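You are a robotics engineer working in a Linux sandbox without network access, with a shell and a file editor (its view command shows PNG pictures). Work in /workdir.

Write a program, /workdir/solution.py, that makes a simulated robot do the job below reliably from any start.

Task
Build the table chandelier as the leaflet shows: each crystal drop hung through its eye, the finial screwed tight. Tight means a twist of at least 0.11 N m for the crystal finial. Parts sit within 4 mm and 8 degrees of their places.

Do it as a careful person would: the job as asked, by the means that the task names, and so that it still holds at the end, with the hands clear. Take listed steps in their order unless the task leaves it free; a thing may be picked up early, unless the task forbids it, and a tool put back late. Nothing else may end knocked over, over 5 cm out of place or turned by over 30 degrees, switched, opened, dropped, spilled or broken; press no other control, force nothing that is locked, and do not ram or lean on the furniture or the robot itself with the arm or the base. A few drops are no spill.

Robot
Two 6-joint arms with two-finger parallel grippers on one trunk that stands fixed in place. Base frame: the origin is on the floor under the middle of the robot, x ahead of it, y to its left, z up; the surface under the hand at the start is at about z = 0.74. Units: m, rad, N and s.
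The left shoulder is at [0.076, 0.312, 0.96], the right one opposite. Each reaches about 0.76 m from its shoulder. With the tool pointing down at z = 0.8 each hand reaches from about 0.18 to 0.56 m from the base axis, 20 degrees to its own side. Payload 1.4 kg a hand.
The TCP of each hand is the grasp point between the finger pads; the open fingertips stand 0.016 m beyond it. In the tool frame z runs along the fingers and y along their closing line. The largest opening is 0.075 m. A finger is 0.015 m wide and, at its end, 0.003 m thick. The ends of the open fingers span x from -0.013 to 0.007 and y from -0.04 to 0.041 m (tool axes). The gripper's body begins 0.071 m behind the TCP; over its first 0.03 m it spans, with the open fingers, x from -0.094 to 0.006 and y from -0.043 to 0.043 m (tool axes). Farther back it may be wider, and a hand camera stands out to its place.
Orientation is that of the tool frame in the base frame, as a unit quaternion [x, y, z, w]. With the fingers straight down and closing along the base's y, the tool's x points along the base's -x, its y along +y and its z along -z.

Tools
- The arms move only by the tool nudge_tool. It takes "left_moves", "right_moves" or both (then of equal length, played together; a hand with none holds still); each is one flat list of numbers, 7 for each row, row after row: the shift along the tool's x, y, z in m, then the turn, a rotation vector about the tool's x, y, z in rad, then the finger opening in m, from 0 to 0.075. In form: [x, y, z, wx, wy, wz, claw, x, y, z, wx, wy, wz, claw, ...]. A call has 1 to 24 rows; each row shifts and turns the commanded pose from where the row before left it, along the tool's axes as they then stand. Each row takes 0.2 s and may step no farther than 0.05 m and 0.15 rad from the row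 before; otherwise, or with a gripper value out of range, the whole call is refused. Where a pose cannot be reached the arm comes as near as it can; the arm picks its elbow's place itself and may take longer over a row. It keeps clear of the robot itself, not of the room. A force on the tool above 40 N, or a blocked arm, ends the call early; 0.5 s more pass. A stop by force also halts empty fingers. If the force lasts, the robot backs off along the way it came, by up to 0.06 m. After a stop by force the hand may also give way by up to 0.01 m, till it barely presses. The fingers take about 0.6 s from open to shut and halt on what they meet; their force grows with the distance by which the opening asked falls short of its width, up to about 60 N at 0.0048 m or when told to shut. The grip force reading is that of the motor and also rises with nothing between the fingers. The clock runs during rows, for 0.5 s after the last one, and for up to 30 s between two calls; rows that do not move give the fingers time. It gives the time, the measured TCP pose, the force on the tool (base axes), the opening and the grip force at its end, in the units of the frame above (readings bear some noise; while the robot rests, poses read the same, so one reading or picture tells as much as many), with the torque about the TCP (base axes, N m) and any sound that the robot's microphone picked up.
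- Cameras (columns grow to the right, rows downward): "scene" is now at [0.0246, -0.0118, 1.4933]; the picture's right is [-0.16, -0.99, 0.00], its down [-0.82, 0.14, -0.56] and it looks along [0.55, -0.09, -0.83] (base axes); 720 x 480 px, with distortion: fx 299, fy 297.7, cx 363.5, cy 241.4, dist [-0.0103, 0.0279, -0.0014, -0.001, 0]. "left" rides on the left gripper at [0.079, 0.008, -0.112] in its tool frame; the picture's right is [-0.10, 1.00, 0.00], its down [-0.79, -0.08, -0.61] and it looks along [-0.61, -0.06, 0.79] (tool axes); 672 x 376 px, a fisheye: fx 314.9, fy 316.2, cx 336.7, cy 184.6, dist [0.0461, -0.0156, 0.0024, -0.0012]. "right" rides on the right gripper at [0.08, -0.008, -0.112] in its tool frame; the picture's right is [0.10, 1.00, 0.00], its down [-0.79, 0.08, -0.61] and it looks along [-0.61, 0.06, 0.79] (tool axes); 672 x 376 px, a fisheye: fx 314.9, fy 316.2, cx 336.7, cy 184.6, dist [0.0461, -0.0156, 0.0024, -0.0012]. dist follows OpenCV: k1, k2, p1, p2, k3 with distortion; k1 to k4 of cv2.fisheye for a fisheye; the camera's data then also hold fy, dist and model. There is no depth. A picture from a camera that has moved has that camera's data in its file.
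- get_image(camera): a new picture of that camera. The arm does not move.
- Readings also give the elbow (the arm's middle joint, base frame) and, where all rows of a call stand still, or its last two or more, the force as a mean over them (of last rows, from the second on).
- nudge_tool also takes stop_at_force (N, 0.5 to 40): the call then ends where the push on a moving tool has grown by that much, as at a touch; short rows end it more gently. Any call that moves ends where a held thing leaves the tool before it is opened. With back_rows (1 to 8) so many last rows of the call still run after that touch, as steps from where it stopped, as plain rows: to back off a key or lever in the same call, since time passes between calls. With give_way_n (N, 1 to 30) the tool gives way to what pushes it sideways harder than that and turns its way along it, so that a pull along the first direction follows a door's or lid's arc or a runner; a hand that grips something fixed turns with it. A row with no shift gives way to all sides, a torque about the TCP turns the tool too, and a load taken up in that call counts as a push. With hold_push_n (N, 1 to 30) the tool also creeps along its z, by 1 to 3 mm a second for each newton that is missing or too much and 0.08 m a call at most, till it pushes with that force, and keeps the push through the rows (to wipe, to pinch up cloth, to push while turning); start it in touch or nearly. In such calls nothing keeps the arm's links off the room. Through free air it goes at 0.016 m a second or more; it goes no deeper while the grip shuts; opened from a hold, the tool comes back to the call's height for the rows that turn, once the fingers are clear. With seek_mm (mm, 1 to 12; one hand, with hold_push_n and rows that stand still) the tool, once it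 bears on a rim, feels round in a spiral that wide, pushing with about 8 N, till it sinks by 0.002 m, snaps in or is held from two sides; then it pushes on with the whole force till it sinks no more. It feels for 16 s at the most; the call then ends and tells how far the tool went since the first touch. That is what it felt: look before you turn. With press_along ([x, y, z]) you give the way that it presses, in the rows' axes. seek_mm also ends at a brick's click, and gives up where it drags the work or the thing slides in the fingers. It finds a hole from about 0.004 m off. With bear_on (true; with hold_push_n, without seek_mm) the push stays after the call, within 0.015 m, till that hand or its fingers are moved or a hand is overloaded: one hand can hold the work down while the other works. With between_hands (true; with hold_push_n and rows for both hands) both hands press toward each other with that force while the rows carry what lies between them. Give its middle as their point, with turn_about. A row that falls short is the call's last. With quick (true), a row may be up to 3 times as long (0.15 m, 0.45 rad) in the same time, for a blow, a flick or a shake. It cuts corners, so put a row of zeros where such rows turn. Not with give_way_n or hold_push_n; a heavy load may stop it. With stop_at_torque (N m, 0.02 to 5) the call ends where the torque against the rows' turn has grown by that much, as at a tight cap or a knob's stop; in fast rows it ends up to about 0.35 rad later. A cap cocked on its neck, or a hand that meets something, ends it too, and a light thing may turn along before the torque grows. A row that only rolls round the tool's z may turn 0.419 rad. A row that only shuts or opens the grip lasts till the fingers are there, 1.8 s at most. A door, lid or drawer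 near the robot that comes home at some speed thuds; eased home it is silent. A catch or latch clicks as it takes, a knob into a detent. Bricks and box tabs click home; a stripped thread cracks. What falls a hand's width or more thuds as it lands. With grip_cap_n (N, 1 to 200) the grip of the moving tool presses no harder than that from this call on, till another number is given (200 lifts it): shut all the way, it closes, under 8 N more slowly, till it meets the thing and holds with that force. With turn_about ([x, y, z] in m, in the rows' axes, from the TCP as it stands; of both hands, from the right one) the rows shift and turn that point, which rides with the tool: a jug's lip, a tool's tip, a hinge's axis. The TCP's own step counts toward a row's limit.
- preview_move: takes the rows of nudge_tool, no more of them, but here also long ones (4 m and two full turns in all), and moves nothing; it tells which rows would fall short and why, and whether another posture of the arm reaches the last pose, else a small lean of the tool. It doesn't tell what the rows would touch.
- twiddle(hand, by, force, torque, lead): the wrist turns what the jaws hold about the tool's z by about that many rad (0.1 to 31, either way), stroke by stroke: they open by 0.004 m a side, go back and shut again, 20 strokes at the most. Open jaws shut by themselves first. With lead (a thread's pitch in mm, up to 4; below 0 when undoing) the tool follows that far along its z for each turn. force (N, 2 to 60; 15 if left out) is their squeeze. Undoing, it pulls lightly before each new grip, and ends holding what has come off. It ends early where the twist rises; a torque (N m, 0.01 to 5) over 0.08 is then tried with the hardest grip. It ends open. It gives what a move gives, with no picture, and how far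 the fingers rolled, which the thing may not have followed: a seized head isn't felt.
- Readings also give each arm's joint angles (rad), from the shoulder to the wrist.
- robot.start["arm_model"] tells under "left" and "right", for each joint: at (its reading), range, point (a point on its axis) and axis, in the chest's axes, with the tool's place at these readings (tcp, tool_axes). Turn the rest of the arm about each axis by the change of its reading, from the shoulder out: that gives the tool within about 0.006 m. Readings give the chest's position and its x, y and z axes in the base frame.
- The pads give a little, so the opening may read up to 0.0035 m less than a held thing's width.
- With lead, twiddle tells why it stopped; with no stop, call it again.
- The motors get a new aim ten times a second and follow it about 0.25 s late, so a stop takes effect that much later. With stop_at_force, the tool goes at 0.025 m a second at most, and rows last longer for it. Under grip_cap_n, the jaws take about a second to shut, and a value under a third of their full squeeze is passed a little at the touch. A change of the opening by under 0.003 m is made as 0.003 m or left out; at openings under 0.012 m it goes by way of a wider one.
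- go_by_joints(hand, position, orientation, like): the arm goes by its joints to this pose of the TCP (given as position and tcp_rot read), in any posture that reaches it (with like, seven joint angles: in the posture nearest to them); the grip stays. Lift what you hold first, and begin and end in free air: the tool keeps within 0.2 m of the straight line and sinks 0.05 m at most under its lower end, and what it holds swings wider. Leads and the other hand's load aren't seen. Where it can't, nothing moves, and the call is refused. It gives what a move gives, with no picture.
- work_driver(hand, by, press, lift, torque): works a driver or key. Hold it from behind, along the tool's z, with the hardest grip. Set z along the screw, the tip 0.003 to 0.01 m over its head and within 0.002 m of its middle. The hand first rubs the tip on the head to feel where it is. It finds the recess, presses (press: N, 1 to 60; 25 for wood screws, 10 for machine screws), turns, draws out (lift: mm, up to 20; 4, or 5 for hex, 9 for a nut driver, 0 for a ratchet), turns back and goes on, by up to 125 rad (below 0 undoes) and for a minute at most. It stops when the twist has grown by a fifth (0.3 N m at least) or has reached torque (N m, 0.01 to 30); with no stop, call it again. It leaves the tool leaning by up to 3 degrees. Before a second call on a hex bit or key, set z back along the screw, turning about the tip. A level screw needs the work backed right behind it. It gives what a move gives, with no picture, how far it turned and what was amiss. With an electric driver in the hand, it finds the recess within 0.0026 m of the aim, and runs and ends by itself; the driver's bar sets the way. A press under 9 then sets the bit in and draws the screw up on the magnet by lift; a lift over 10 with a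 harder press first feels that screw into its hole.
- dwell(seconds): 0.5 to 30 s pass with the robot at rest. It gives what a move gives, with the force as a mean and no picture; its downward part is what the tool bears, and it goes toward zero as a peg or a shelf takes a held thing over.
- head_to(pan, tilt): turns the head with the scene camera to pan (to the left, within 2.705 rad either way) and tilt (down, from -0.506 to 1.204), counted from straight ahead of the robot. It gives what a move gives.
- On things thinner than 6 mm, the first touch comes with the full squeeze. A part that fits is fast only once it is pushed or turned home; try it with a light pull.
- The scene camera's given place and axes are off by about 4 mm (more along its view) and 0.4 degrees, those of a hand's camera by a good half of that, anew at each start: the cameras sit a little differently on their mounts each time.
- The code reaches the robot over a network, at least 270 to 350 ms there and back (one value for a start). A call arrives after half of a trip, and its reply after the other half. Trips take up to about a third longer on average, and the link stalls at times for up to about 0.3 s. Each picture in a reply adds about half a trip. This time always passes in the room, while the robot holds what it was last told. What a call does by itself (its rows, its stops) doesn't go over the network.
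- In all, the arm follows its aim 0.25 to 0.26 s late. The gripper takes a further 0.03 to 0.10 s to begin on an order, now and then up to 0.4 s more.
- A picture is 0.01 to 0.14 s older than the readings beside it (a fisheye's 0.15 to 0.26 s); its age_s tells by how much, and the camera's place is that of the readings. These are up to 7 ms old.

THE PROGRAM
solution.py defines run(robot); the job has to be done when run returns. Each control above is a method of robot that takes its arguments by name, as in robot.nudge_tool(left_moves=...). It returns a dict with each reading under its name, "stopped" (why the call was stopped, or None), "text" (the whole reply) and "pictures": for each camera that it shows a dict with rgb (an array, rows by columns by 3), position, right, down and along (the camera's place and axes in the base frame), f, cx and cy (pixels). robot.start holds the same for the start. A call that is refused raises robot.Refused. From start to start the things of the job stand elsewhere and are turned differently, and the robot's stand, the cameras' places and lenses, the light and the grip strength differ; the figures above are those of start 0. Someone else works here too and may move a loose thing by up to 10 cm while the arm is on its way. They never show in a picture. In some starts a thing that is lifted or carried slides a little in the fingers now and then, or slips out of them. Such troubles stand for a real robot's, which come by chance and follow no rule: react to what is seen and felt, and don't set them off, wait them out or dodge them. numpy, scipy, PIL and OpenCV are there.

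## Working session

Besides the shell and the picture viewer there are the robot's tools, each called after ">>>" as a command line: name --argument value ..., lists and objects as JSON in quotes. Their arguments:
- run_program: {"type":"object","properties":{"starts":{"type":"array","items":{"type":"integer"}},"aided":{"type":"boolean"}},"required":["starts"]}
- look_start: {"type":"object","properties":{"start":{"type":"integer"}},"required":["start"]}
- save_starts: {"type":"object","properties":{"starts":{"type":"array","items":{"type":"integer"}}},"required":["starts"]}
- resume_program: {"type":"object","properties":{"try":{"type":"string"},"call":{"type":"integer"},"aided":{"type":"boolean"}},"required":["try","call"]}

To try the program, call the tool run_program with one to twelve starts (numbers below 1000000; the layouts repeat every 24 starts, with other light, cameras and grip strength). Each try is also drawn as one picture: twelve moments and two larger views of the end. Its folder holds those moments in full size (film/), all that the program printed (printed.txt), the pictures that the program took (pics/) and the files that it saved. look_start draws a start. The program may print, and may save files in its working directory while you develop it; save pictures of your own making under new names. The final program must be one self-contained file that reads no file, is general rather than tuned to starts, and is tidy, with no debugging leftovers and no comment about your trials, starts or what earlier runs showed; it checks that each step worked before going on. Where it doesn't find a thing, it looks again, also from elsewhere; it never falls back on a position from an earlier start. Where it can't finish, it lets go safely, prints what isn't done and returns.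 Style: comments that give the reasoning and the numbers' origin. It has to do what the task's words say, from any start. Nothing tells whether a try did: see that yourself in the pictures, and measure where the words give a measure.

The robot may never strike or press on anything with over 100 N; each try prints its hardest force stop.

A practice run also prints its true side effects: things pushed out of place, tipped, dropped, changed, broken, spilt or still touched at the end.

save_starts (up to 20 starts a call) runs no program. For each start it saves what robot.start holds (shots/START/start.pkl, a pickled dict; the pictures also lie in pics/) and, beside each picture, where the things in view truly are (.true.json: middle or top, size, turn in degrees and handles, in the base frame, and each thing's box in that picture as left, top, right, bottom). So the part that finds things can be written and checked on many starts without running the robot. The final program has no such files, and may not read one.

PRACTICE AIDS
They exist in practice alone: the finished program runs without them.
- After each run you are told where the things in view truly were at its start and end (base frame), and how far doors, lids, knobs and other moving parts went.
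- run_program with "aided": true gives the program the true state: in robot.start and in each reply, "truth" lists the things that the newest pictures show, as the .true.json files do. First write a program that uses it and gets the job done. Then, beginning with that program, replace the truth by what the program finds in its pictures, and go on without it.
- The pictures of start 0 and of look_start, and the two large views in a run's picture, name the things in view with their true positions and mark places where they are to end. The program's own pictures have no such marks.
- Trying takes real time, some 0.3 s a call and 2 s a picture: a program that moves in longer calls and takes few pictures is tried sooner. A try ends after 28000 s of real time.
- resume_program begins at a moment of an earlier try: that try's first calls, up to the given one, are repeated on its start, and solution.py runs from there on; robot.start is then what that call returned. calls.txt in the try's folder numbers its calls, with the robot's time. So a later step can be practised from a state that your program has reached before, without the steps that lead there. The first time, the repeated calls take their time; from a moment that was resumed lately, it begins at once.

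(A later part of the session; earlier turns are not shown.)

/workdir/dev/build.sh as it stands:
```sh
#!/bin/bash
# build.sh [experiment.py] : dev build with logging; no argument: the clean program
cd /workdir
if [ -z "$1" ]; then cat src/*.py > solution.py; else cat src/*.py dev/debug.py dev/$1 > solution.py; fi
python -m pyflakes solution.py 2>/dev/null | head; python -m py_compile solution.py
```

```bash
cd /workdir && cat src/60_workshop.py src/70_seeker.py
```

```text
# ---------------------------------------------------------------------------
# The workshop: the things, looking at them, and ways that keep clear of them.
# ---------------------------------------------------------------------------

GOOD_SHARE = 0.6        # right fits bear out 0.7 of an outline or more, wrong ones little over half at best
FAINT_SHARE = 0.45      # glass, and white beads before the white leaflet, show less of theirs
WIDE_BERTH = 30 * MM    # more clearance than this is worth no detour


def on_table(shift, yaw):
    """The doubt about a thing that stands on something level (mm, degrees)."""
    return spread((shift, shift, 0.3), (0.05, 0.05, yaw))


def good_share(parts):
    return FAINT_SHARE if parts[0].stuff in ("glass", "white") else GOOD_SHARE


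def turned_doubt(doubt, R):
    both = np.kron(np.eye(2), R)
    return both @ doubt @ both.T


class Workshop:
    def __init__(self, robot):
        self.robot, self.belief = robot, Belief()
        self.left, self.right = Hand("left", robot, self.belief), Hand("right", robot, self.belief)
        self.things = []
        self.foot = self.add("foot", foot_parts(with_stem=False), 0, STEM_HOLD)
        self.large_star = self.add("large star", star_parts([*EYES["pink"], *EYES["clear"]]), np.pi / 2, LARGE_STAR_HOLD)
        self.small_star = self.add("small star", star_parts(EYES["purple"]), np.pi / 2, SMALL_STAR_HOLD)
        self.spacer = self.add("spacer", spacer_parts(), 0, SPACER_HOLD)
        self.finial = self.add("finial", finial_parts(), 0, FINIAL_HOLD)
        self.rack = self.add("rack", rack_parts())
        self.mat = self.add("mat", mat_parts())
        self.leaflet = self.add("leaflet", leaflet_parts())
        self.drops = {colour: [] for colour in RACK_ROWS}
        for colour, hole in product(RACK_ROWS, range(4)):
            drop = self.add(colour + " drop", drop_parts(colour), 0, BEAD_HOLD)
            drop.put(pose(rack_place(colour, hole)), np.zeros((6, 6)), self.rack)
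            self.drops[colour].append(drop)
        self.table_edge = None
        self.foot_ready = False     # its pose is known exactly, and it stands where the work is to be done

    def add(self, name, parts, *more):
        self.things.append(Thing(name, parts, self.belief, *more))
        return self.things[-1]

    def other(self, hand):
        return self.left if hand is self.right else self.right

    def placed(self, but=()):
        held = [thing for hand in (self.left, self.right) if hand.load for thing in hand.load.things]
        return [thing for thing in self.things if thing not in (*but, *held)]

    def riders(self, base):
        direct = [thing for thing in self.things if thing.base is base]
        return direct + [rider for thing in direct for rider in self.riders(thing)]

    def whole(self, thing):
        """Its parts and those of its riders, in its frame."""
        return thing.parts + [part.moved(inverse(thing.pose) @ rider.pose)
                              for rider in self.riders(thing) for part in rider.parts]

    def shake(self, thing, doubt):
        thing.shake(doubt, self.riders(thing))

    def relocate(self, thing, T, doubt):
        """It is now at T, and its riders have gone with it."""
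        motion = T @ inverse(thing.pose)
        riders = [(rider, motion @ rider.pose) for rider in self.riders(thing)]
        thing.put(T, doubt)
        for rider, where in riders:
            rider.put(where, spread(0.5, 0.7), rider.base)

    # Looking with a hand's camera.

    def snap(self, hand):
        return Picture(self.robot.get_image(camera=hand.name)["pictures"][hand.name], hand.camera)

    def look(self, hand, *things):
        """Take a picture, improve the belief with these things, and return it and those that were seen."""
        picture = self.snap(hand)
        picture.hide(gripper_parts(hand.opening, hand.side), hand.tool)
        return picture, [thing for thing in things if self.sight(hand, picture, thing)]

    def sight(self, hand, picture, thing):
        """True if the picture shows the thing where it may be, False if it doesn't, None if too little of it is in view."""
        # The rack's wood is plain; it is the beads in it that show its place well.
        group = [thing, *self.riders(thing)] if thing is self.rack else [thing]
        others = [(other.parts, other.pose) for other in self.placed(group) if other not in (self.mat, self.leaflet)]
        if hand.load:
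            others.append((hand.load.parts, hand.tool @ hand.load.grip))
        picture.camera = hand.camera
        sighting = Sighting(hand, thing)
        fit = locate(picture, self.whole(thing) if len(group) > 1 else thing.parts, sighting.expected, sighting.doubt, others)
        # A scrap of an outline will do where it is looked for within a few millimetres only.
        vague = np.trace(sighting.doubt[:3, :3]) > (6 * MM) ** 2
        if fit.in_view < max(16, 0.25 * len(fit.outline.points) * vague):
            return None
        if fit.share < good_share(thing.parts):
            return False
        sighting.take_in(fit)
        picture.camera = hand.camera
        return True

    def see_fingers(self, hand):
        """The fingers' own outline tells how the camera sits on the gripper."""
        sighting = Sighting(hand, None)
        fit = locate(self.snap(hand), gripper_parts(hand.opening, hand.side), sighting.expected, sighting.doubt)
        if fit.share >= GOOD_SHARE:
            sighting.take_in(fit)

    def viewpoints(self, hand, target, distance, yaw, pitch):
        """Tool poses that show a point in the free part of the picture beyond the
        fingertips, those nearest to the wish first. Yaw counts from the arm's own direction."""
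        options = []
        for far, side, lean in product((0, -0.03, 0.03, -0.06, 0.06, 0.1), range(-90, 91, 15), range(-15, 61, 15)):
            R = attitude(hand.bearing(target) + side * DEG, lean * DEG)
            T = pose(target - R @ ((distance + far) * unit([-0.4, 0, 1]) + hand.mount[:3, 3]), R)
            options.append((np.hypot(side - yaw, 2 * (lean - pitch)) + 500 * abs(far), T))
        return [T for _, T in sorted(options, key=lambda option: option[0])]

    def go_to_view(self, hand, target, distance=0.22, yaw=0, pitch=15):
        for T in self.viewpoints(hand, target, distance, yaw, pitch):
            if self.leeway(hand, [T]) >= WIDE_BERTH:
                return self.travel(hand, T)
        raise NoWay(f"the {hand.name} hand finds no place to look from")

    # Looking with the scene camera.

    def overview(self):
        for hand in (self.left, self.right):
            self.park(hand)
        self.robot.head_to(pan=-0.1, tilt=0.95)
        return Picture(self.robot.get_image(camera="scene")["pictures"]["scene"])

    @staticmethod
    def scan(picture, parts, height, yaws, xs=(0.28, 0.78), ys=(-0.62, 0.58)):
        """The best fit of a thing that stands anywhere in this part of the table. It is
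        gone through in tiles, as a thing's outline changes with the side it is seen from."""
        finds, step = [], 7 * MM
        for y in np.arange(ys[0] + 0.15, ys[1], 0.3):
            poses = [standing((np.mean(xs), y, height), yaw) for yaw in yaws]
            finds += search(picture, parts, poses, grid((np.ptp(xs) / 2, 0.155), step), step, keep=2)
        fits = [Fit(picture, parts, T, on_table(10, 6)) for _, T in sorted(finds, key=lambda find: -find[0])[:4]]
        return max(fits, key=lambda fit: fit.count * fit.share)

    @staticmethod
    def front_edge(picture, y, nearest_thing):
        """The x of the table's front edge near y: the sharpest change in a strip that ends before the things."""
        xs = np.arange(0.17, nearest_thing, 2 * MM)
        points = np.stack(np.meshgrid(xs, y + np.linspace(-0.06, 0.06, 13), [TABLE]), -1)[:, :, 0]
        values = sample(picture.measures[ANY], picture.project(points))
        changes = np.median(norm(values[:, 4:] - values[:, :-4]), axis=0)
        return xs[2:-2][np.flatnonzero(changes > min(0.25, 0.7 * changes.max()))[-1]]

    # Keeping clear.

    def clearances(self, hand, path, opening=None, ignore=(), with_load=True):
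        """For each posture, the least gap to the table, the things and the other arm, up to a wide berth."""
        points, extra = hand.hull(hand.opening if opening is None else opening, with_load)
        stand, along = hand.stand, np.linspace(2, 4, 9)
        cloud = []
        for q in path:
            T, joints, _ = hand.linkage.forward(q)
            forearm = np.transpose([np.interp(along, range(6), column) for column in joints.T])
            cloud.append(carry(stand, np.vstack([carry(T, points), forearm])))
        cloud, extra = np.vstack(cloud), np.tile(np.r_[extra, np.full(len(along), 45 * MM)], len(path))
        gaps = cloud[:, 2] - TABLE
        obstacles = [(thing.parts, thing.pose) for thing in self.placed(ignore)]
        obstacles += [(BODY_PARTS, np.eye(4)), (self.other(hand).links(), np.eye(4))]
        for parts, T in obstacles:
            corners = carry(T, np.vstack([carry(part.at, part.points) for part in parts]))
            low, high = corners.min(0), corners.max(0)
            near = np.arange(len(cloud))
            for axis in (2, 1, 0):
                near = near[np.abs(cloud[near, axis] - (low + high)[axis] / 2) < (high - low)[axis] / 2 + WIDE_BERTH + extra[near]]
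            if len(near):
                local = carry(inverse(T), cloud[near])
                gaps[near] = np.min([gaps[near], *(part.distance(local) for part in parts)], axis=0)
        return np.minimum((gaps - extra).reshape(len(path), -1).min(1), WIDE_BERTH)

    def leeway(self, hand, poses, *how, **more):
        """The least clearance over these tool poses; far below 0 if one is out of easy reach."""
        solved = [hand.solve(T) for T in poses]
        if min(room for _, room in solved) < 0.08:
            return -1.0
        return self.clearances(hand, [q for q, _ in solved], *how, **more).min()

    def raised(self, hand, q, by):
        """A posture with the tool higher up, and drawn in as far as the reach needs."""
        T = hand.stand @ hand.linkage.forward(q)[0]
        inward = unit((hand.linkage.base - T[:3, 3]) * [1, 1, 0])
        for back in np.arange(0, 0.2, 0.02):
            higher, room = hand.solve(shifted(T, by * Z + back * inward))
            if room > 0.08:
                return higher
        return q

    def route(self, hand, goal):
        """A path by the joints, which cannot leave the reach: straight, or rising at either end
        or both, whichever is shortest when coming near anything counts as a long way round."""
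        start, best, least = hand.true_q, None, np.inf
        tightest = min(self.clearances(hand, [start, goal]).min() - 1 * MM, 8 * MM)
        for up, down in sorted(product((0, 0.04, 0.09, 0.16, 0.24), repeat=2), key=sum):
            corners = np.array([start, self.raised(hand, start, up), self.raised(hand, goal, down), goal])
            path = np.vstack([np.linspace(a, b, int(np.abs(b - a).max() / 0.04) + 1, endpoint=False)
                              for a, b in zip(corners, corners[1:])] + [goal])
            lengths = hand.lengths(path)
            if lengths.sum() < least:
                gaps = self.clearances(hand, path)
                cost = lengths @ (1 + 30 * (1 - gaps[1:] / WIDE_BERTH) ** 2)
                if gaps.min() >= tightest and cost < least:
                    best, least = path, cost
        return best

    def travel(self, hand, T, speed=0.25):
        goal, room = hand.solve(T)
        path = self.route(hand, goal) if room > 0.02 else None
        if path is None:
            raise NoWay(f"the {hand.name} hand finds no free way")
        hand.run(path, speed)

    def park(self, hand):
        """High up at its own side, where it hides nothing from the scene camera."""
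        T = pose((0.22, 0.53 * hand.side, 1.0), attitude(45 * DEG * hand.side, 0))
        if hand.off(T) > 0.02:
            self.travel(hand, T)


# ---------------------------------------------------------------------------
# Finding things: the large ones roughly with the scene camera, and all of them
# exactly with the camera of the hand that is to work on them.
# ---------------------------------------------------------------------------

def stem_width(picture, foot):
    """The direction from which a picture shows the square stem, and how wide it looks
    at those heights where nothing yellow stands behind it; None if there are too few."""
    way = picture.eye - foot[:3, 3]
    across = np.arange(-11, 11, 0.1) * MM
    heights = np.linspace(COLLAR_TOP + 10 * MM, STEM_SHOULDER - 4 * MM, 40)
    pixels = picture.project(foot[:3, 3] + heights[:, None, None] * Z + across[:, None] * unit(np.cross(Z, way)))
    lines = sample(picture.measures[YELLOW], pixels)
    beside = np.maximum(lines[:, :25].max(1), lines[:, -25:].max(1))
    lines = lines[picture.look_up(picture.clear, pixels).all(1) & (beside < 0.45 * np.median(lines[:, 85:135], axis=1))]
    if len(lines) < 4:
        return None
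    slope = np.gradient(cv2.GaussianBlur(np.median(lines, axis=0), (0, 0), 5).ravel())
    half = len(across) // 2
    return np.arctan2(way[1], way[0]), across[half + slope[half:].argmin()] - across[slope[:half].argmax()]


def attitudes(step, tilts):
    """Turns of a round thing that stands, or lies in any direction with its axis at one of these tilts."""
    return [np.eye(3)] + [turn(yaw * DEG * Z) @ turn(tilt * DEG * Y) for yaw in range(0, 360, step) for tilt in tilts]


def joint_search(pictures, parts, poses, shifts, blur, keep=1):
    """As `search`, but in several pictures at once."""
    scores = np.array([sum(Outline(picture, parts, T).scores(picture, T, shifts, blur, 60) for picture in pictures)
                       for T in poses])
    which, scores, best = scores.argmax(0), scores.max(0), []
    for _ in range(keep):
        k = scores.argmax()
        best.append(shifted(poses[which[k]], shifts[k]))
        scores[norm(shifts - shifts[k]) < 10 * MM] = -np.inf
    return best


def volume(reach, heights, step):
    return np.vstack([grid(reach, step) + z * Z for z in np.arange(heights[0], heights[1] + step / 2, step)])


class Seeker(Workshop):
    # Distance, yaw and pitch of views unlike enough to tell an arm's errors apart.
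    FIRST_VIEWS = [(0.3, 0, 15), (0.24, 60, 15), (0.24, 30, 45), (0.24, -30, 45), (0.24, -60, 15), (0.2, 0, -15)]
    SIDE_VIEWS = [(0.22, 45, 30), (0.22, -45, 30), (0.2, 0, 15)]

    def survey(self):
        """Find the large things that are lost or have gone from their places, and return the scene's picture."""
        picture, first = self.overview(), self.table_edge is None
        facing, quarter = np.arange(-48, 49, 6) * DEG, np.arange(-40, 50, 10) * DEG
        for thing, yaws, height, more in (
                (self.mat, facing, TABLE, {}), (self.rack, facing, TABLE, {}),
                (self.leaflet, np.arange(-28, 29, 4) * DEG, TABLE, {"xs": (0.58, 0.9)}),
                (self.foot, yaw_of(self.foot.pose) + quarter if self.riders(self.foot) else [0], TABLE, {}),
                (self.large_star, quarter, MAT_TOP, {}), (self.small_star, quarter, MAT_TOP, {})):
            if thing.base or thing not in self.placed():
                continue
            parts = self.whole(thing)
            share = 0 if thing.lost else locate(picture, parts, thing.pose, on_table(5, 2)).share
            if share < GOOD_SHARE:
                fit = self.scan(picture, parts, height, yaws, **more)
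                if thing.lost or fit.share > max(GOOD_SHARE, share + 0.2):
                    self.found(thing, fit.pose)
            if thing.hold:
                picture.hide(parts, thing.pose)
        if first:
            self.spacer.put(self.mat.pose @ pose(PEGS["spacer"] + SPACER_HEIGHT / 2 * Z), on_table(5, 1))
            self.finial.guess = self.mat.pose @ pose(PEGS["finial"] + SLEEVE_END * Z)
            nearest = min(carry(thing.pose, thing.parts[0].points)[:, 0].min() for thing in (self.mat, self.rack, self.foot))
            self.table_edge = self.front_edge(picture, self.foot.place[1], max(nearest, self.foot.place[0] - 0.16) - 15 * MM)
        return picture

    def found(self, thing, T):
        """The scene camera shows it at T, which is good to some 7 mm."""
        doubt = on_table(7, 3)
        if thing in (self.large_star, self.small_star) and not self.on_mat(T[:3, 3], HUB_RADIUS):
            T, doubt = shifted(T, (TABLE - MAT_TOP) * Z), spread((7, 7, 4), 4)      # it may lean on something
        self.relocate(thing, T, doubt)
        if thing is self.foot:
            self.foot_ready = False

    def on_mat(self, places, margin):
        return (np.abs(carry(inverse(self.mat.pose), places)[..., :2]) < self.mat.parts[0].half[:2] - margin).all(-1)

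    def engage(self, hand):
        """Clear the other arm out of this one's way; before its first work, learn its errors."""
        self.park(self.other(hand))
        if hand.calibrated:
            return
        if hand is self.right:
            target = (self.large_star.place + self.small_star.place) / 2
            things = [self.large_star, self.small_star, self.mat, self.spacer, self.foot]
        else:
            target, things = self.rack.place + 0.06 * Z, [self.rack, self.foot, *self.riders(self.foot)[:1]]
        for k, view in enumerate(self.FIRST_VIEWS):
            self.go_to_view(hand, target, *view)
            if k < 2:
                self.see_fingers(hand)
            if things[0] not in self.look(hand, *things)[1] and k == 0:
                raise Lost(things[0])
        hand.calibrated = True

    def spot(self, hand, thing, *beside):
        """A picture, and what `sight` says of the thing in it, where it was or a nudge away."""
        picture = self.look(hand, *beside)[0]
        seen = self.sight(hand, picture, thing)
        if seen is False:
            self.shake(thing, on_table(3, 4))
            seen = bool(self.sight(hand, picture, thing))
        return picture, seen

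    def expect(self, hand, thing, *beside):
        """A picture that does not speak against the thing's being where it is believed to be."""
        picture, seen = self.spot(hand, thing, *beside)
        if seen is False:
            raise Lost(thing)
        return picture

    def confirm(self, hand, thing, *beside):
        """Make sure that a thing is where it is believed to be, from other sides if need be."""
        for view in (None, *self.SIDE_VIEWS):
            if view:
                self.go_to_view(hand, thing.place, *view)
            if self.spot(hand, thing, *beside)[1]:
                return
        raise Lost(thing)

    def examine(self, hand, thing, *beside):
        """Look at a thing from three sides, which tells its distance as well as its direction."""
        seen = []
        for view in self.SIDE_VIEWS:
            self.go_to_view(hand, thing.place, *view)
            seen.append(self.spot(hand, thing, *beside)[1])
        if not any(seen):
            raise Lost(thing)

    def visit(self, hand, aim, guides, speed=0.25):
        """Go to the pose that `aim` gives, and be sure there of the first of the things that it depends on."""
        self.travel(hand, aim(), speed)
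        self.confirm(hand, *guides)
        if hand.off(aim()) > 15 * MM:
            self.travel(hand, aim(), speed)
            self.look(hand, *guides)

    def measure_stem(self, hand):
        """A square looks the wider the more it is turned, so its width from several sides gives its yaw."""
        self.foot.parts, widths = foot_parts(with_stem=False), []
        for yaw in (30, 15, 0, -15, -30, -45):
            self.go_to_view(hand, self.foot.place + 0.12 * Z, 0.19, yaw, 45)
            widths.append(stem_width(self.expect(hand, self.foot), self.foot.pose))
        widths = [width for width in widths if width]
        if len(widths) < 3:
            raise Trouble("the stem does not show well enough")
        sides, widths = np.transpose(widths)
        yaws = np.arange(0, 90, 0.5) * DEG
        misses = widths - STEM_SIDE * (np.abs(np.cos(sides - yaws[:, None])) + np.abs(np.sin(sides - yaws[:, None])))
        # Blur widens all of them alike, by a little.
        yaw = yaws[np.argmin(np.abs(misses - np.clip(np.median(misses, 1), -0.3 * MM, 0.3 * MM)[:, None]).sum(1))]
        self.foot.guess = pose(self.foot.guess[:3, 3], turn((yaw - self.belief.values[self.foot.error[5]]) * Z))
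        self.foot.parts, self.foot.symmetry = foot_parts(), np.pi / 2

    def find(self, hand, thing, scene):
        """Look for a small thing where the scene's picture shows something like it, then all round its last place."""
        self.engage(hand)
        for other in self.placed([thing]):
            if other.hold:
                scene.hide(other.parts, other.pose, 4)
        last = np.r_[thing.place[:2], TABLE + 18 * MM]
        shifts = grid(0.16, 2 * MM)
        shifts = shifts[last[0] + shifts[:, 0] > self.table_edge + 25 * MM]
        glimpses = [T[:3, 3] for _, T in search(scene, thing.parts[:1], [pose(last)], shifts, 2 * MM, 2, 0.05)]
        tiles = [last + shift for shift in sorted(grid(0.19, 0.09), key=norm) if last[0] + shift[0] > self.table_edge]
        for place in glimpses + tiles:
            if self.study(hand, thing, place):
                return
        raise Trouble(f"the {thing.name} is nowhere to be seen")

    def study(self, hand, thing, place):
        """Whether a small round thing stands or lies within 55 mm of a place. Glass shows
        so faintly that only what three pictures from different sides agree on is believed."""
        pictures = []
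        for yaw in (50, 0, -50):
            try:
                self.go_to_view(hand, place, 0.21, yaw, 15)
            except NoWay:
                return False
            pictures.append(self.look(hand, self.mat if hand is self.right else self.rack)[0])
            for other in self.placed([thing]):
                if other.symmetry == 0 and other is not self.foot:
                    pictures[-1].hide(other.parts[:1], other.pose)
        share, T = self.best_match(pictures, thing.parts, place)
        if share >= good_share(thing.parts):
            upright = tilt_of(T) < 25 * DEG
            thing.put(pose(T[:3, 3]) if upright else T, spread(1.5, 0.5 if upright else 4))
        return not thing.lost

    @staticmethod
    def best_match(pictures, parts, place):
        """The pose near a place that these pictures bear out best, and the middle one of their shares.
        The first part is looked for first; if it is a ball, no attitudes need be tried for that."""
        poses = [pose(place, R) for R in (attitudes(20, [90]) if parts[0].form != "ball" else [np.eye(3)])]
        matches = []
        for T in joint_search(pictures, parts[:1], poses, volume(55 * MM, mm(-10, 20), 2.5 * MM), 2.5, keep=3):
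            poses = [pose(T[:3, 3], R) for R in attitudes(12, [65, 78, 90])]
            T, doubt = joint_search(pictures, parts, poses, volume(1.6 * MM, mm(-1.5, 1.5), 1.5 * MM), 1.5)[0], spread(1.5, 6)
            for picture in pictures:
                fit = Fit(picture, parts, T, doubt)
                T, doubt = fit.pose, fit.doubt + spread(0.4, 0.5)
            fits = [Fit(picture, parts, T, spread(0.7, 1), reaches=(2.5, 1.5)) for picture in pictures]
            matches.append((np.median([fit.count / max(len(fit.outline.points), 1) for fit in fits]), T))
        return max(matches, key=lambda match: match[0])
```

```bash
cd /workdir && cat src/75_handler.py
```

```text
# ---------------------------------------------------------------------------
# Taking things and putting them in place.
# ---------------------------------------------------------------------------

STAR_PLAY = spread((0.3, 0.3, 0.1), (0.3, 0.3, 2.5))      # how far a touch moves a star on the stem
LIFT = 35 * MM


class Fitting:
    """How a thing is built in: the thing that it goes on, and its possible poses in that one's frame;
    the point of it that has to find the way in; its heights over the seat at the entrance and at the later
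    checks; the things that show the way; the tool's pitches in degrees, the handiest first; and by how much
    the hand aims short, because a long load swings forward as the arm starts down."""

    def __init__(self, base, seats, tip, depths, guides, pitches, short=0.0):
        self.base, self.seats, self.tip, self.depths = base, seats, tip, depths
        self.guides, self.pitches, self.short = guides, pitches, short
        self.rise = depths[0] + 25 * MM

    @property
    def targets(self):
        return [self.base.pose @ seat for seat in self.seats]


def resting(thing, R, place):
    """The pose in which a thing, turned by R, rests on something level at this place."""
    return pose(place - min((carry(part.at, part.points) @ R[2]).min() for part in thing.parts) * Z, R)


class Handler(Seeker):
    def ease(self, hand, poses, thing):
        """1 if these tool poses are well within reach and 10 mm clear of all but the thing; 0 or less if they won't do."""
        solved = [hand.solve(T) for T in poses]
        room = min(room for _, room in solved) - 0.06
        if room < 0:
            return room - 1
        gap = self.clearances(hand, [q for q, _ in solved], thing.hold.opening, [thing], False).min()
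        return min(1, room / 0.25, gap / (10 * MM))

    def best_turn(self, hand, thing, poses, grip, rise):
        """Of these poses of a thing, each in all the turns in which it looks the same, the one that serves best for
        a grip and the way straight up from there, and how well it does. The hand had best point the way of its arm
        and close along a level line."""
        options = []
        for T, yaw in product(poses, np.arange(0, 2 * np.pi, thing.symmetry or 10 * DEG)):
            tool = T @ spin(yaw) @ grip
            awkward = 0.15 * abs(wrap(heading_of(tool)[0] - hand.bearing(T[:3, 3]))) + 1.5 * abs(tool[2, 1])
            options.append((awkward, T @ spin(yaw), tool))
        best = -np.inf, poses[0]
        for awkward, T, tool in sorted(options, key=lambda option: option[0]):
            if 1 - awkward > best[0] and tool[2, 2] < 0:
                ease = self.ease(hand, [shifted(tool, height * Z) for height in (5 * MM, 0.4 * rise, rise)], thing)
                best = max(best, (ease - awkward, T), key=lambda option: option[0])
        return best

    def plan(self, hand, thing, pitches, lift, targets, rise):
        """The grip that serves best both where the thing is and at one of the targets; None if none will do."""
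        best = 0, None
        for rank, pitch in enumerate(pitches):
            for heading in np.arange(0, thing.symmetry or 1e-3, 30 * DEG):
                grip = spin(heading) @ thing.hold.grip(pitch * DEG)
                here, start = self.best_turn(hand, thing, [thing.pose], grip, lift)
                if here - 0.03 * rank > best[0]:
                    score = min(here, self.best_turn(hand, thing, targets, grip, rise)[0]) - 0.03 * rank
                    best = max(best, (score, inverse(thing.pose) @ start @ grip), key=lambda option: option[0])
            if best[0] > 0.87 - 0.03 * rank:
                break
        return best[1]

    def free_places(self, hand, radius):
        """Some places on the table or the mat where a thing of this radius is clear of all others, handiest first."""
        places = grid((0.15, 0.5), 10 * MM) + [self.table_edge + 0.18 + radius, 0, TABLE]
        places = places[(places[:, 1] > self.mat.place[1] - 0.12) & (places[:, 1] < self.rack.place[1] + 0.12)]
        on_mat = self.on_mat(places, radius)
        places[on_mat, 2], gaps = MAT_TOP, np.full(len(places), 3 * radius)
        for thing, height in product(self.placed(), (5 * MM, 0.1)):
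            local = carry(inverse(thing.pose), places + height * Z)
            for part in thing.parts:
                gaps = np.minimum(gaps, np.where(on_mat & (part is self.mat.parts[0]), np.inf, part.distance(local)))
        places, gaps, chosen = places[gaps > radius], gaps[gaps > radius], []
        for place in places[np.argsort(np.abs(norm((places - hand.linkage.base)[:, :2]) - 0.37) - gaps)]:
            if len(chosen) < 6 and all(norm(place - other) > 0.05 for other in chosen):
                chosen.append(place)
        if not chosen:
            raise Trouble("there is no free place on the table")
        return chosen

    def grasp(self, hand, thing):
        hand.set_claw(0, thing.hold.force)
        if not thing.hold.fits(hand.opening):
            raise Trouble(f"the fingers missed the {thing.name}")

    def take(self, hand, thing, grip, approach=45 * MM * Z):
        """`grip` is the tool's pose in the thing's frame, `approach` the way from there to where the hand waits first."""
        hand.set_claw(thing.hold.opening)
        self.visit(hand, lambda: shifted(thing.pose @ grip, approach), [thing, *filter(None, [thing.base])])
        hand.settle(shifted(thing.pose @ grip, approach), 2.5 * MM)
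        hand.safe_height = (thing.pose @ grip)[2, 3] + 60 * MM
        hand.slide(thing.pose @ grip)
        self.look(hand, thing)
        hand.settle(thing.pose @ grip, 1 * MM)
        self.grasp(hand, thing)
        # The fingers centre it between them; along them it stays where it was.
        off = (inverse(hand.tool) @ thing.pose @ grip)[:3, 3]
        hand.load = Load([thing, *self.riders(thing)], self.whole(thing), pose(off * [1, 0, 1]) @ inverse(grip))
        hand.drive.bear(hand.load.weight)

    def pick_up(self, hand, thing, pitches, targets, rise, lift=LIFT):
        """Take a thing so that it can go to one of the targets. If it lies awkwardly, it is first laid down anew."""
        grip = self.plan(hand, thing, pitches, lift, targets, rise)
        if grip is None and thing.lies:
            self.lay_anew(hand, thing)
            grip = self.plan(hand, thing, pitches, lift, targets, rise)
        if grip is None:
            raise Trouble(f"the {hand.name} hand cannot take the {thing.name} to its place")
        self.lift(hand, thing, grip, lift)

    def lift(self, hand, thing, grip, by):
        self.take(hand, thing, grip)
        thing.base, hand.safe_height = None, hand.tool[2, 3] + by
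        if thing.hold is BEAD_HOLD:
            hand.load.parts = thing.parts = drop_parts(thing.name.split()[0], alone=True)
        hand.slide(shifted(hand.tool, by * Z), 0.025)
        hand.safe_height = 0.0
        self.see_load(hand, self.look(hand)[0])

    def see_load(self, hand, picture):
        """Measure how the load sits in the fingers. Their pads fix its place between them and two of its turns."""
        load, R = hand.load, hand.tool[:3, :3]
        others = [(other.parts, other.pose) for other in self.placed((self.mat, self.leaflet))]
        fit = locate(picture, load.parts, hand.tool @ load.taken, turned_doubt(spread((1, 0.5, 1), (1, 2, 1)), R), others)
        if fit.share >= good_share(load.parts):
            load.grip = inverse(hand.tool) @ fit.pose

    def let_go(self, hand, away=45 * MM * Z):
        hand.drive.bear(0)
        hand.rest()
        hand.set_claw(hand.load.thing.hold.opening)
        hand.load = None
        hand.slide(shifted(hand.tool, away))
        hand.safe_height = 0.0

    def set_down(self, hand, targets):
        """Put the load on the table, in that one of these poses which suits the hand best."""
        thing = hand.load.thing
        T = self.best_turn(hand, thing, targets, inverse(hand.load.grip), LIFT)[1]
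        self.travel(hand, shifted(T @ inverse(hand.load.grip), 25 * MM * Z), 0.15)
        self.see_load(hand, self.look(hand, self.mat)[0])
        goal = T @ inverse(hand.load.grip)
        hand.safe_height = goal[2, 3] + LIFT
        hand.settle(shifted(goal, 6 * MM * Z), 1 * MM)
        hand.slide(shifted(goal, -2 * MM * Z), 0.01, learn=False)
        thing.put(pose(np.r_[hand.held[:2, 3], T[2, 3]], T[:3, :3]), on_table(2, 4) if tilt_of(T) < 0.1 else spread(2, 4))
        self.let_go(hand)

    def lay_anew(self, hand, thing):
        """Turn a lying thing so that it can be gripped with the fingers at 50 degrees to its axis."""
        lying = [resting(thing, turn(yaw * DEG * Z) @ thing.pose[:3, :3], place)
                 for place in self.free_places(hand, 0.04) for yaw in range(0, 360, 30)]
        rated = [(self.best_turn(hand, thing, [T], thing.hold.grip(50 * DEG), LIFT)[0], T) for T in lying]
        targets = [T for score, T in rated if score > 0.7 * max(score for score, _ in rated) > 0]
        pitches = [sign * pitch for pitch in (80, 95, 65, 110, 50, 125) for sign in (1, -1)]
        grip = self.plan(hand, thing, pitches, LIFT, targets, LIFT) if targets else None
        if grip is None:
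            raise Trouble(f"the {hand.name} hand cannot get at the {thing.name}")
        self.lift(hand, thing, grip, LIFT)
        self.set_down(hand, targets)
        self.examine(hand, thing)

    def stand_up(self, hand, thing):
        """The hand cannot tip a lying thing up and also reach the stem with it, so it is stood on the table first."""
        targets = [resting(thing, np.eye(3), place) for place in self.free_places(hand, 0.025)]
        if not hand.load:
            self.pick_up(hand, thing, (50, -30, 45, -25, 55, -35, 60, -20), targets, LIFT)
        self.set_down(hand, targets)
        self.confirm(hand, thing)

    def install(self, hand, thing, fitting):
        """Bring a thing over its seat, lower it slowly, let go, and see that it sits there."""
        base, guides, (entrance, *further) = fitting.base, fitting.guides, fitting.depths
        if not hand.load:
            self.pick_up(hand, thing, fitting.pitches, fitting.targets, fitting.rise, entrance + 15 * MM if thing.base else LIFT)
        seat = inverse(base.pose) @ self.best_turn(hand, thing, fitting.targets, inverse(hand.load.grip), fitting.rise)[1]

        def goal(height):
            """Once the load is in, it takes its base along to the middle of that one's play."""
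            T = (base.pose if height > 0 else base.home) @ seat @ inverse(hand.load.grip)
            return shifted(T, height * Z - (height > 0) * fitting.short * radial(heading_of(T)[0]))

        def tip():
            return carry(hand.load.grip, fitting.tip)

        self.visit(hand, lambda: goal(fitting.rise), guides, 0.15)
        hand.safe_height = goal(fitting.rise)[2, 3]
        hand.settle(goal(entrance + 9 * MM), 1.5 * MM, tip(), upright=0.3)
        self.see_load(hand, self.expect(hand, *guides))
        hand.settle(goal(entrance + 5 * MM), 0.8 * MM, tip(), upright=0.3)
        for height in (*further, -2 * MM):
            hand.slide(goal(height), 0.025 if height <= 0 < further[0] else 0.01, learn=False)
            # The arm gives way by 5 mm for each newton, so this shows a part that has met a rim.
            if height >= 0 and norm(hand.miss(goal(height), tip())[:3]) > 6 * MM:
                if base.base:
                    self.shake(base, STAR_PLAY)
                raise Trouble(f"the {thing.name} does not go down")
        if base.base:
            self.shake(base, STAR_PLAY)
        if thing.hold is BEAD_HOLD:
            thing.parts = drop_parts(thing.name.split()[0])
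        thing.put(base.pose @ seat, spread((0.6, 0.6, 0.4), (0.7, 0.7, 3)), base)
        self.let_go(hand)
        self.confirm(hand, thing, *guides)
        if norm(thing.place - carry(base.pose, seat[:3, 3])) > 3.5 * MM:
            raise Trouble(f"the {thing.name} is not in its place")
        thing.seat = seat
```

```bash
cd /workdir && cat src/80_job.py; cat dev/debug.py dev/x0.py dev/lg.sh
```

```text
# ---------------------------------------------------------------------------
# The job, step by step as in the leaflet.
# ---------------------------------------------------------------------------

SPACER_BOTTOM = COLLAR_TOP + HUB_HEIGHT
SMALL_STAR_BOTTOM = SPACER_BOTTOM + SPACER_HEIGHT
FINIAL_HOME = SMALL_STAR_BOTTOM + HUB_HEIGHT + SLEEVE_END       # the middle of its ball, over the foot's underside
THREAD_TRAVEL, THREAD_PITCH = 6.5 * MM, 1.25 * MM
# The task asks for 0.11 N m. The wrist's reading scatters by 0.04, and at about
# 0.25 the foot turns on the table, which keeps the thread from being overdone.
TIGHT = 0.17


class Job(Handler):
    ATTEMPTS = 8

    def __init__(self, robot):
        super().__init__(robot)
        self.tight = False

    def places_for_foot(self):
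        """Free places on the table, those best in both arms' reach first."""
        places = grid((0.15, 0.25), 10 * MM) + [self.table_edge + 0.22, 0, TABLE]
        free = np.ones(len(places), bool)
        for thing in self.placed([self.foot, *self.riders(self.foot), *self.riders(self.rack)]):
            # The foot has to be clear of the mat, and the large star with a hand at it of all else.
            room = 0.072 if thing is self.mat or thing.place[2] > TABLE + 5 * MM and self.on_mat(thing.place, 0) else 0.115
            free &= thing.parts[0].distance(carry(inverse(thing.pose), places)) > room
        places = places[free]
        if not len(places):
            raise Trouble("there is no free place for the foot")
        strain = [norm((places - hand.linkage.base)[:, :2]) / reach for hand, reach in ((self.right, 0.42), (self.left, 0.48))]
        return places[np.argsort(np.max(strain, axis=0))]

    def tend_foot(self):
        """Know the foot's pose, and have it where both arms reach all of the chandelier."""
        far = norm((self.foot.place - self.right.linkage.base)[:2]) - norm((self.foot.place - self.left.linkage.base)[:2])
        hand = self.left if self.right.load or far > 0.15 and not self.left.load else self.right
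        self.engage(hand)
        if self.large_star.base is self.foot:
            self.examine(hand, self.large_star, self.foot)
        else:
            self.measure_stem(hand)
        place = self.places_for_foot()[0]
        if norm((self.foot.place - place)[:2]) > 25 * MM and self.spacer.base is None:
            self.move_foot(hand, place)
        self.foot_ready = True

    def move_foot(self, hand, place):
        """Carry the foot by its stem, just above the table. It is turned so that the stem will hide no eye from the left arm."""
        foot, start, options = self.foot, self.foot.pose, []
        for first, last, pitch in product(range(4), range(4), range(30, 71, 5)):
            grip = spin(first * np.pi / 2) @ STEM_HOLD.grip(pitch * DEG)
            goal = standing(place, self.left.bearing(place) + 18 * DEG + last * np.pi / 2)
            back = -0.05 * (start @ grip)[:3, 2]
            poses = [shifted(start @ grip, 0.02 * Z), shifted(start @ grip, back), goal @ grip]
            swing = abs(wrap(yaw_of(goal) - yaw_of(start)))
            options.append((self.ease(hand, poses, foot) - 0.01 * abs(pitch - 45) - 0.25 * swing, grip, back, goal))
        _, grip, back, goal = max(options, key=lambda option: option[0])
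        self.take(hand, foot, grip, back)
        start = foot.pose
        for lift in mm(10, 25, 45, 80):
            path = hand.line(shifted(start @ grip, lift * Z), shifted(goal @ grip, lift * Z))
            if path is not None and self.clearances(hand, path).min() > 4 * MM:
                break
        else:
            raise Trouble("there is no free way for the foot")
        hand.slide(shifted(start @ grip, lift * Z), 0.01)
        hand.settle(shifted(start @ grip, lift * Z), 2 * MM)
        hand.slide(shifted(goal @ grip, lift * Z))
        hand.settle(shifted(goal @ grip, lift * Z), 2 * MM)
        hand.slide(shifted(goal @ grip, -2 * MM * Z), 0.01, learn=False)
        self.release_foot(hand)
        self.confirm(hand, foot)

    def release_foot(self, hand):
        """Without the lead for its weight, the arm lets the foot sink onto the table."""
        hand.drive.bear(0)
        hand.rest()
        self.relocate(self.foot, standing(np.r_[hand.held[:2, 3], TABLE], yaw_of(hand.held)), on_table(3, 1.5))
        self.let_go(hand, -0.05 * hand.tool[:3, 2])

    def stack(self, hand, thing, bottom, tip):
        """Put a star or the spacer over the stem, so that its underside rests at this height."""
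        if thing.lies and not hand.load:
            self.stand_up(hand, thing)
        depths = np.array([STEM_TOP, THREAD_START, STEM_SHOULDER - 8 * MM, bottom]) - bottom
        guides = [self.foot] if thing is self.large_star else [self.large_star, self.foot]
        self.install(hand, thing, Fitting(self.foot, [pose((bottom - tip) * Z)], tip * Z, depths, guides, (20, 30, 35, 40, 45, 50)))
        if thing is self.spacer:
            self.foot.parts = foot_parts(with_stem=False)

    def hang(self, hand, drop, colour, star):
        if not any(other.seat is not None for other in self.riders(star)):
            self.examine(hand, star, self.foot)
        taken = [other.seat[:3, 3] for other in self.drops[colour] if other.seat is not None]
        places = [eye + (EYE_TOP + BEAD_RISE) * Z for eye in EYES[colour]]
        seats = [pose(place) for place in places if all(norm(place - other) > 10 * MM for other in taken)]
        depth = DROP_REACH[colour] - BEAD_RISE
        self.install(hand, drop, Fitting(star, seats, -DROP_REACH[colour] * Z, [depth, depth - 11 * MM, 0], [star, self.foot],
                                         (20, 30, 10, 40, 50, 60), short=1.5 * MM))

    def crown(self, hand, finial):
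        """Set the finial on the thread's end, which enters it by 3 mm, and screw it down."""
        if finial.seat is None:
            if finial.lies and not hand.load:
                self.stand_up(hand, finial)
            start = FINIAL_HOME + THREAD_TRAVEL
            self.install(hand, finial, Fitting(self.foot, [pose(start * Z)], -SLEEVE_END * Z, [STEM_TOP + SLEEVE_END - start, 0],
                                               [self.small_star, self.foot], (15, 20, 10, 25, 30, 35, 40, 50)))
        self.screw(hand, finial)

    def screw(self, hand, finial):
        """Stroke by stroke the hand swings round the stem's axis, which works at any pitch of the tool. It
        turns clockwise in steps of 20 degrees, pressing lightly, and feels the twist after each."""
        def height():
            return (finial.place - self.foot.place)[2] - FINIAL_HOME

        def at(yaw, above):
            return standing(carry(self.foot.pose, (FINIAL_HOME + above) * Z), yaw) @ grip

        def swing(start, end, above, speed):
            yaws = np.linspace(start, end, int(abs(end - start) / (5 * DEG)) + 2)
            hand.run(np.array([hand.solve(at(yaw, above))[0] for yaw in yaws]), speed, learn=False)

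        def twist():
            z = hand.tool[:3, 2]
            return np.dot(hand.reply[hand.name + "_torque"], z) / z[2]

        ahead, options = hand.bearing(self.foot.place), []
        for pitch in range(10, 51, 5):
            grip = FINIAL_HOLD.grip(pitch * DEG)
            yaws = [yaw for yaw in ahead + np.arange(80, -81, -20) * DEG
                    if self.ease(hand, [at(yaw, 0), at(yaw, THREAD_TRAVEL)], finial) > 0.25]
            if len(yaws) > 1 and self.ease(hand, [at(ahead, 40 * MM)], finial) > 0.1:
                options.append((len(yaws) - pitch / 4, grip, yaws))
        if not options:
            raise Trouble(f"the {hand.name} hand has no room to turn the finial")
        _, grip, yaws = max(options, key=lambda option: option[0])
        hand.set_claw(FINIAL_HOLD.opening)
        self.visit(hand, lambda: at(ahead, 40 * MM), [finial, self.small_star])
        hand.safe_height = at(ahead, 40 * MM)[2, 3]
        hand.settle(at(ahead, 40 * MM), 2.5 * MM)
        hand.slide(at(ahead, height()))
        yaw, turned = ahead, 0
        while not self.tight:
            if turned > 2 * np.pi * (THREAD_TRAVEL / THREAD_PITCH + 3):
                raise Trouble("the finial does not get tight")
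            swing(yaw, yaws[0], height(), 0.15)
            self.expect(hand, finial, self.small_star)
            hand.settle(at(yaws[0], height()), 1 * MM)
            self.grasp(hand, finial)
            yaw, firm = yaws[0], 0
            while firm < 3 and yaw > yaws[-1] + 1e-6:
                # A high reading has to last through two more short steps.
                step = 4 * DEG if firm else min(20 * DEG, yaw - yaws[-1])
                swing(yaw, yaw - step, height() - 3 * MM, 0.08)
                yaw, firm = yaw - step, (firm + 1) * (twist() > TIGHT)
            self.tight, turned = firm == 3, turned + yaws[0] - yaw
            sunk = np.clip(THREAD_PITCH * (yaws[0] - yaw) / (2 * np.pi), 0, max(height(), 0))
            finial.guess = shifted(finial.guess, -sunk * Z)
            finial.shake(spread((0.1, 0.1, 0.4), 0))
            hand.rest()
            hand.set_claw(FINIAL_HOLD.opening)
        swing(yaw, ahead, height(), 0.15)
        hand.slide(at(ahead, 40 * MM))
        hand.safe_height = 0.0
        self.shake(self.foot, on_table(1, 10))
        self.examine(hand, finial, self.small_star)
        if height() > 2.5 * MM:
            self.tight = False
            raise Trouble("the finial is stiff but not down")

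    def withdraw(self, hand):
        """After a trouble: stop pressing, learn whether the load is still there, and rise out of harm's way."""
        hand.anchor()
        load = hand.load
        if load and not load.thing.hold.fits(hand.opening):
            self.relocate(load.thing, standing(np.r_[hand.held[:2, 3], TABLE], yaw_of(hand.held)), on_table(30, 10))
            load.thing.lost, hand.load = True, None
        elif load and load.thing is self.foot:
            self.release_foot(hand)
        hand.drive.bear(hand.load.weight if hand.load else 0)
        if not hand.load and hand.claw == 0:
            hand.set_claw(min(hand.opening + 14 * MM, hand.OPEN))
        rise = hand.safe_height - hand.tool[2, 3]
        if rise > 0:
            path = hand.line(hand.tool, shifted(hand.tool, rise * Z))
            hand.run(np.linspace(hand.true_q, self.raised(hand, hand.true_q, rise), 10) if path is None else path, 0.03, learn=False)
        hand.safe_height = 0.0

    def prepare(self, hand):
        """Before each attempt at a step: find whatever is lost, and see to the foot."""
        if any(thing.lost for thing in self.things):
            scene = self.survey()
            for thing in self.things:
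                if thing.lost:
                    self.find(self.left if thing.hold is BEAD_HOLD else self.right, thing, scene)
        if not self.foot_ready:
            self.tend_foot()
        self.engage(hand)

    def persist(self, step, hand, thing, *more):
        """Try a step until it has worked."""
        trouble = missed = None
        for _ in range(self.ATTEMPTS):
            try:
                if trouble:
                    self.withdraw(self.left)
                    self.withdraw(self.right)
                self.prepare(hand)
                return step(hand, thing, *more)
            except (Trouble, self.robot.Refused) as new:
                trouble = new
                print(f"Trouble with the {thing.name}: {trouble}")
            if isinstance(trouble, Lost):
                # First it is taken that what the thing rests on was moved, then that it has come off.
                if trouble.thing is missed:
                    missed.base = missed.seat = None
                missed = trouble.thing
                missed.root.lost = True
        raise Trouble(f"the {thing.name} could not be put in place")

    def build(self):
        left, right = self.left, self.right
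        left.anchor()
        right.anchor()
        self.persist(self.stack, right, self.large_star, COLLAR_TOP, 0)
        for colour in ("pink", "clear"):
            for drop in self.drops[colour]:
                self.persist(self.hang, left, drop, colour, self.large_star)
        self.persist(self.stack, right, self.spacer, SPACER_BOTTOM, -SPACER_HEIGHT / 2)
        self.persist(self.stack, right, self.small_star, SMALL_STAR_BOTTOM, 0)
        for drop in self.drops["purple"]:
            self.persist(self.hang, left, drop, "purple", self.small_star)
        self.persist(self.crown, right, self.finial)

    def leave(self, hand):
        """Put down what the hand still holds, and take the hand clear of the table."""
        self.withdraw(hand)
        if hand.load:
            thing, R = hand.load.thing, hand.held[:3, :3]
            self.set_down(hand, [resting(thing, R, place) for place in self.free_places(hand, 0.03)])
        self.park(hand)


def run(robot):
    job = Job(robot)
    try:
        job.build()
    except (Trouble, robot.Refused) as trouble:
        print(f"Gave up: {trouble}")
    for hand in (job.left, job.right):
        try:
            job.leave(hand)
        except (Trouble, robot.Refused) as trouble:
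            print(f"The {hand.name} hand could not leave: {trouble}")
    undone = [f"the {thing.name} is not in place" for thing in job.things
              if thing.hold and thing is not job.foot and thing.seat is None] + ["the finial is not tight"] * (not job.tight)
    print("Not done: " + "; ".join(undone) if undone else "The chandelier is built.")

# ======================= dev only =======================
import sys,pickle,time,traceback,os
np.set_printoptions(linewidth=250,suppress=True,precision=1)
class Counting:
    def __init__(s,robot,n=0): s.r=robot; s.n=n; s.start=robot.start; s.Refused=robot.Refused; s.t=robot.start.get('t',0); s.truth=robot.start.get('truth'); s.pics=0; s.replies=[]
    def __getattr__(s,name):
        f=getattr(s.r,name)
        def g(**k):
            r=f(**k); s.n+=1; s.t=r.get('t',s.t)
            if r.get('truth'): s.truth=r['truth']
            if name=='get_image': s.pics+=1; s.last_pic='%03d_%s'%(s.n,k['camera'])
            else: s.replies.append((s.n,name,k,{a:b for a,b in r.items() if a not in('text','pictures','truth')}))
            extra=[l for l in r.get('text','').split('\n') if l and not l.startswith(('t:','left_','right_','chest','head','truth')) and 'joints allow' not in l]
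            if r.get('stopped') or (extra and name!='get_image'): note('  !',name,r.get('stopped'),' | '.join(extra)[:400])
            return r
        return g
ROB=None; JOB=None; CMDS=[]; FITS=[]
def note(*a): print('%4d %6.1f'%(ROB.n,ROB.t),*a,flush=True)
def wrap_(cls,name,after=None,before=None):
    f=getattr(cls,name)
    def g(s,*a,**k):
        b=before(s,*a,**k) if before else None
        r=f(s,*a,**k)
        if after: after(s,r,b,*a,**k)
        return r
    setattr(cls,name,g)
def _follow(s,r,b,path,*a,**k):
    T=s.stand@s.linkage.forward(path[-1])[0]; d=change_between(T,s.tool); zt=s.tool[:3,2]
    CMDS.append((ROB.n,s.name,path,s.true_q,s.q.copy(),s.linkage.solve(s.command)[0],s.drive.values.copy(),getattr(s,'_used',0),s.load.thing.name if s.load else None,s.reply[s.name+'_wrist_force'],s.reply[s.name+'_torque']))
    note('  mv',s.name[0],len(path),'at',(T[:3,3]*1e3).round(),(np.array(heading_of(T))/DEG).round(),'err',d[:3]*1e3,d[3:]/DEG,'dq',((s.true_q-path[-1])*1e3).round(),'b',(s.drive.values[:6]*1e3).round(),'f',(s.drive.values[6:12]*1e3).round(),'w %.2f'%s.drive.values[12],'tw %.2f'%(np.dot(s.reply[s.name+'_torque'],zt)/zt[2]))
wrap_(Hand,'follow',_follow)
wrap_(Hand,'set_claw',lambda s,r,b,*a,**k:note('  claw',s.name[0],a,'->',s.opening,s.reply[s.name+'_gripper_force']))
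wrap_(Job,'plan',lambda s,r,b,hand,thing,*a,**k:note('plan',thing.name,r is not None and (np.array(heading_of(thing.pose@r))/DEG).round(),'cpu %.0f'%time.process_time()))
def _step(s,r,b,step,hand,thing,*a):
    tr(thing.name.split()[0] if thing.hold is not BEAD_HOLD else 'star'); checkpoint(s,'%d'%ROB.n); note('DONE',thing.name)
wrap_(Job,'persist',_step)
wrap_(Job,'withdraw',None,lambda s,hand:note('WITHDRAW',hand.name,hand.load and hand.load.thing.name,hand.opening))
wrap_(Job,'survey',lambda s,r,b:note('SURVEY',s.table_edge,[(t.name,(t.place*1e3).round().tolist(),round(yaw_of(t.pose)/DEG)) for t in s.placed() if 'drop' not in t.name]))
wrap_(Job,'measure_stem',lambda s,r,b,h:(note('STEM %.1f'%(yaw_of(s.foot.pose)/DEG)),tr('foot')))
wrap_(Job,'study',lambda s,r,b,h,t,p:(note('STUDY',t.name,p*1e3,r,t.place*1e3,'tilt %.0f dir %.0f'%(tilt_of(t.pose)/DEG,np.arctan2(t.pose[1,2],t.pose[0,2])/DEG),'share %.2f'%LAST[0]),tr(t.name.split()[0])))
LAST=[0]; _bm=Seeker.best_match
def _best_match(pictures,parts,place):
    r=_bm(pictures,parts,place); LAST[0]=r[0]
    pickle.dump(([{k:(v.astype(np.uint8) if k=='rgb' else v) for k,v in p.__dict__.items() if k not in('fields','measures')} for p in pictures],parts,place,r),open('study_%d.pkl'%ROB.n,'wb')); return r
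Seeker.best_match=staticmethod(_best_match)
real_run=run
wrap_(Hand,'slide',lambda s,r,b,*a,**k:(ROB.get_image(camera=s.name) if k.get('learn') is False and SNAPS else None))
SNAPS=False
def tr(*names):
    for n in names: note('   truth',[(t['name'][:6],(np.array(t['centre'])*1e3).round().astype(int).tolist(),t['yaw'],t['tilt']) for t in truth_of(n)])
_locate=locate
def locate(picture,parts,expected,doubt,*a,**k):
    f=_locate(picture,parts,expected,doubt,*a,**k); d=change_between(expected,f.pose)
    fr=sys._getframe(1); name=getattr(fr.f_locals.get('thing'),'name',fr.f_code.co_name)
    note('  see',ROB.last_pic,name,'%.2f %d/%d'%(f.share,f.count,len(f.outline.points)),'sd',np.sqrt(np.diag(doubt))[:3]*1e3,'d',d[:3]*1e3,d[3:]/DEG)
    if len(f.outline.points): FITS.append((ROB.last_pic,name,f.share,picture.project(f.outline.at(f.pose)[0]).astype(np.float16),picture.project(f.outline.at(expected)[0]).astype(np.float16)))
    return f
def _inhand(s,r,b,hand,*a,**k):
    t=truth_of(hand.load.thing.name.split()[0]) if hand.load else None
    if t:
        t=min(t,key=lambda t:norm(np.array(t['centre'])-hand.held[:3,3]))
        note('   inhand',t['name'][:8],carry(inverse(hand.tool),t['centre'])*1e3,'tilt',t['tilt'],'believed',hand.load.grip[:3,3]*1e3,'tilt %.1f'%(tilt_of(hand.held)/DEG),'open',hand.opening)
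wrap_(Job,'see_load',_inhand)
def truth_of(name): return [t for t in (ROB.truth or []) if name in t['name']]
def checkpoint(job,tag):
    for o in (job,job.left,job.right): o.robot=None
    pickle.dump((job,ROB.n),open('ck_%s.pkl'%tag,'wb'))
    for o in (job,job.left,job.right): o.robot=ROB
    note('== checkpoint',tag)
class _U(pickle.Unpickler):
    def find_class(s,m,n): return globals()[n] if n in globals() and isinstance(globals()[n],type) and not m.startswith(('numpy','scipy')) else super().find_class(m,n)
def restore(path):
    global JOB
    job,n=_U(open(path,'rb')).load(); ROB.n=n
    for o in (job,job.left,job.right): o.robot=ROB
    JOB=job; return job
def run(robot):
    global ROB
    import types
    m=sys.modules.setdefault(Job.__module__,types.ModuleType(Job.__module__))
    for k,v in list(globals().items()):
        if isinstance(v,type): setattr(m,k,v)
    sys.stdout=open('out.txt','w'); ROB=Counting(robot); t0=time.time(); end='ok'
    try: experiment(ROB)
    except Exception as e: traceback.print_exc(file=sys.stdout); end=repr(e)
    finally:
        pickle.dump(dict(cmds=CMDS,fits=FITS,replies=ROB.replies),open('dbg.pkl','wb')); sys.stdout.flush(); sys.stdout=sys.__stdout__
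        print(*[l[:110] for l in open('out.txt') if l.startswith(('Trouble','Gave','Not done','The '))][:12],sep='',end='')
        print('END',end,'calls',ROB.n,'pics',ROB.pics,'t',ROB.t,'cpu %.0f'%time.process_time())
def experiment(robot): real_run(robot)
#!/bin/bash
# lg.sh run from to : compact log
awk -v a=$2 -v b=$3 '($1+0>=a && $1+0<=b) || ($1+0==0 && last>=a && last<=b) {print} {if($1+0>0) last=$1+0}' /workdir/runs/$1/out.txt | grep -v "joints allow" | sed -E "s/ +/ /g; s/\[ /[/g; s/\. / /g; s/\.\]/]/g; s/ \]/]/g; s/-0 /0 /g" | if [ -z "$4" ]; then sed -E "s/ dq .* w / w /"; else cat; fi | cut -c1-${W:-200}
```

```bash
cd /workdir && dev/build.sh x0.py && wc -l solution.py
```

```text
2128 solution.py
```

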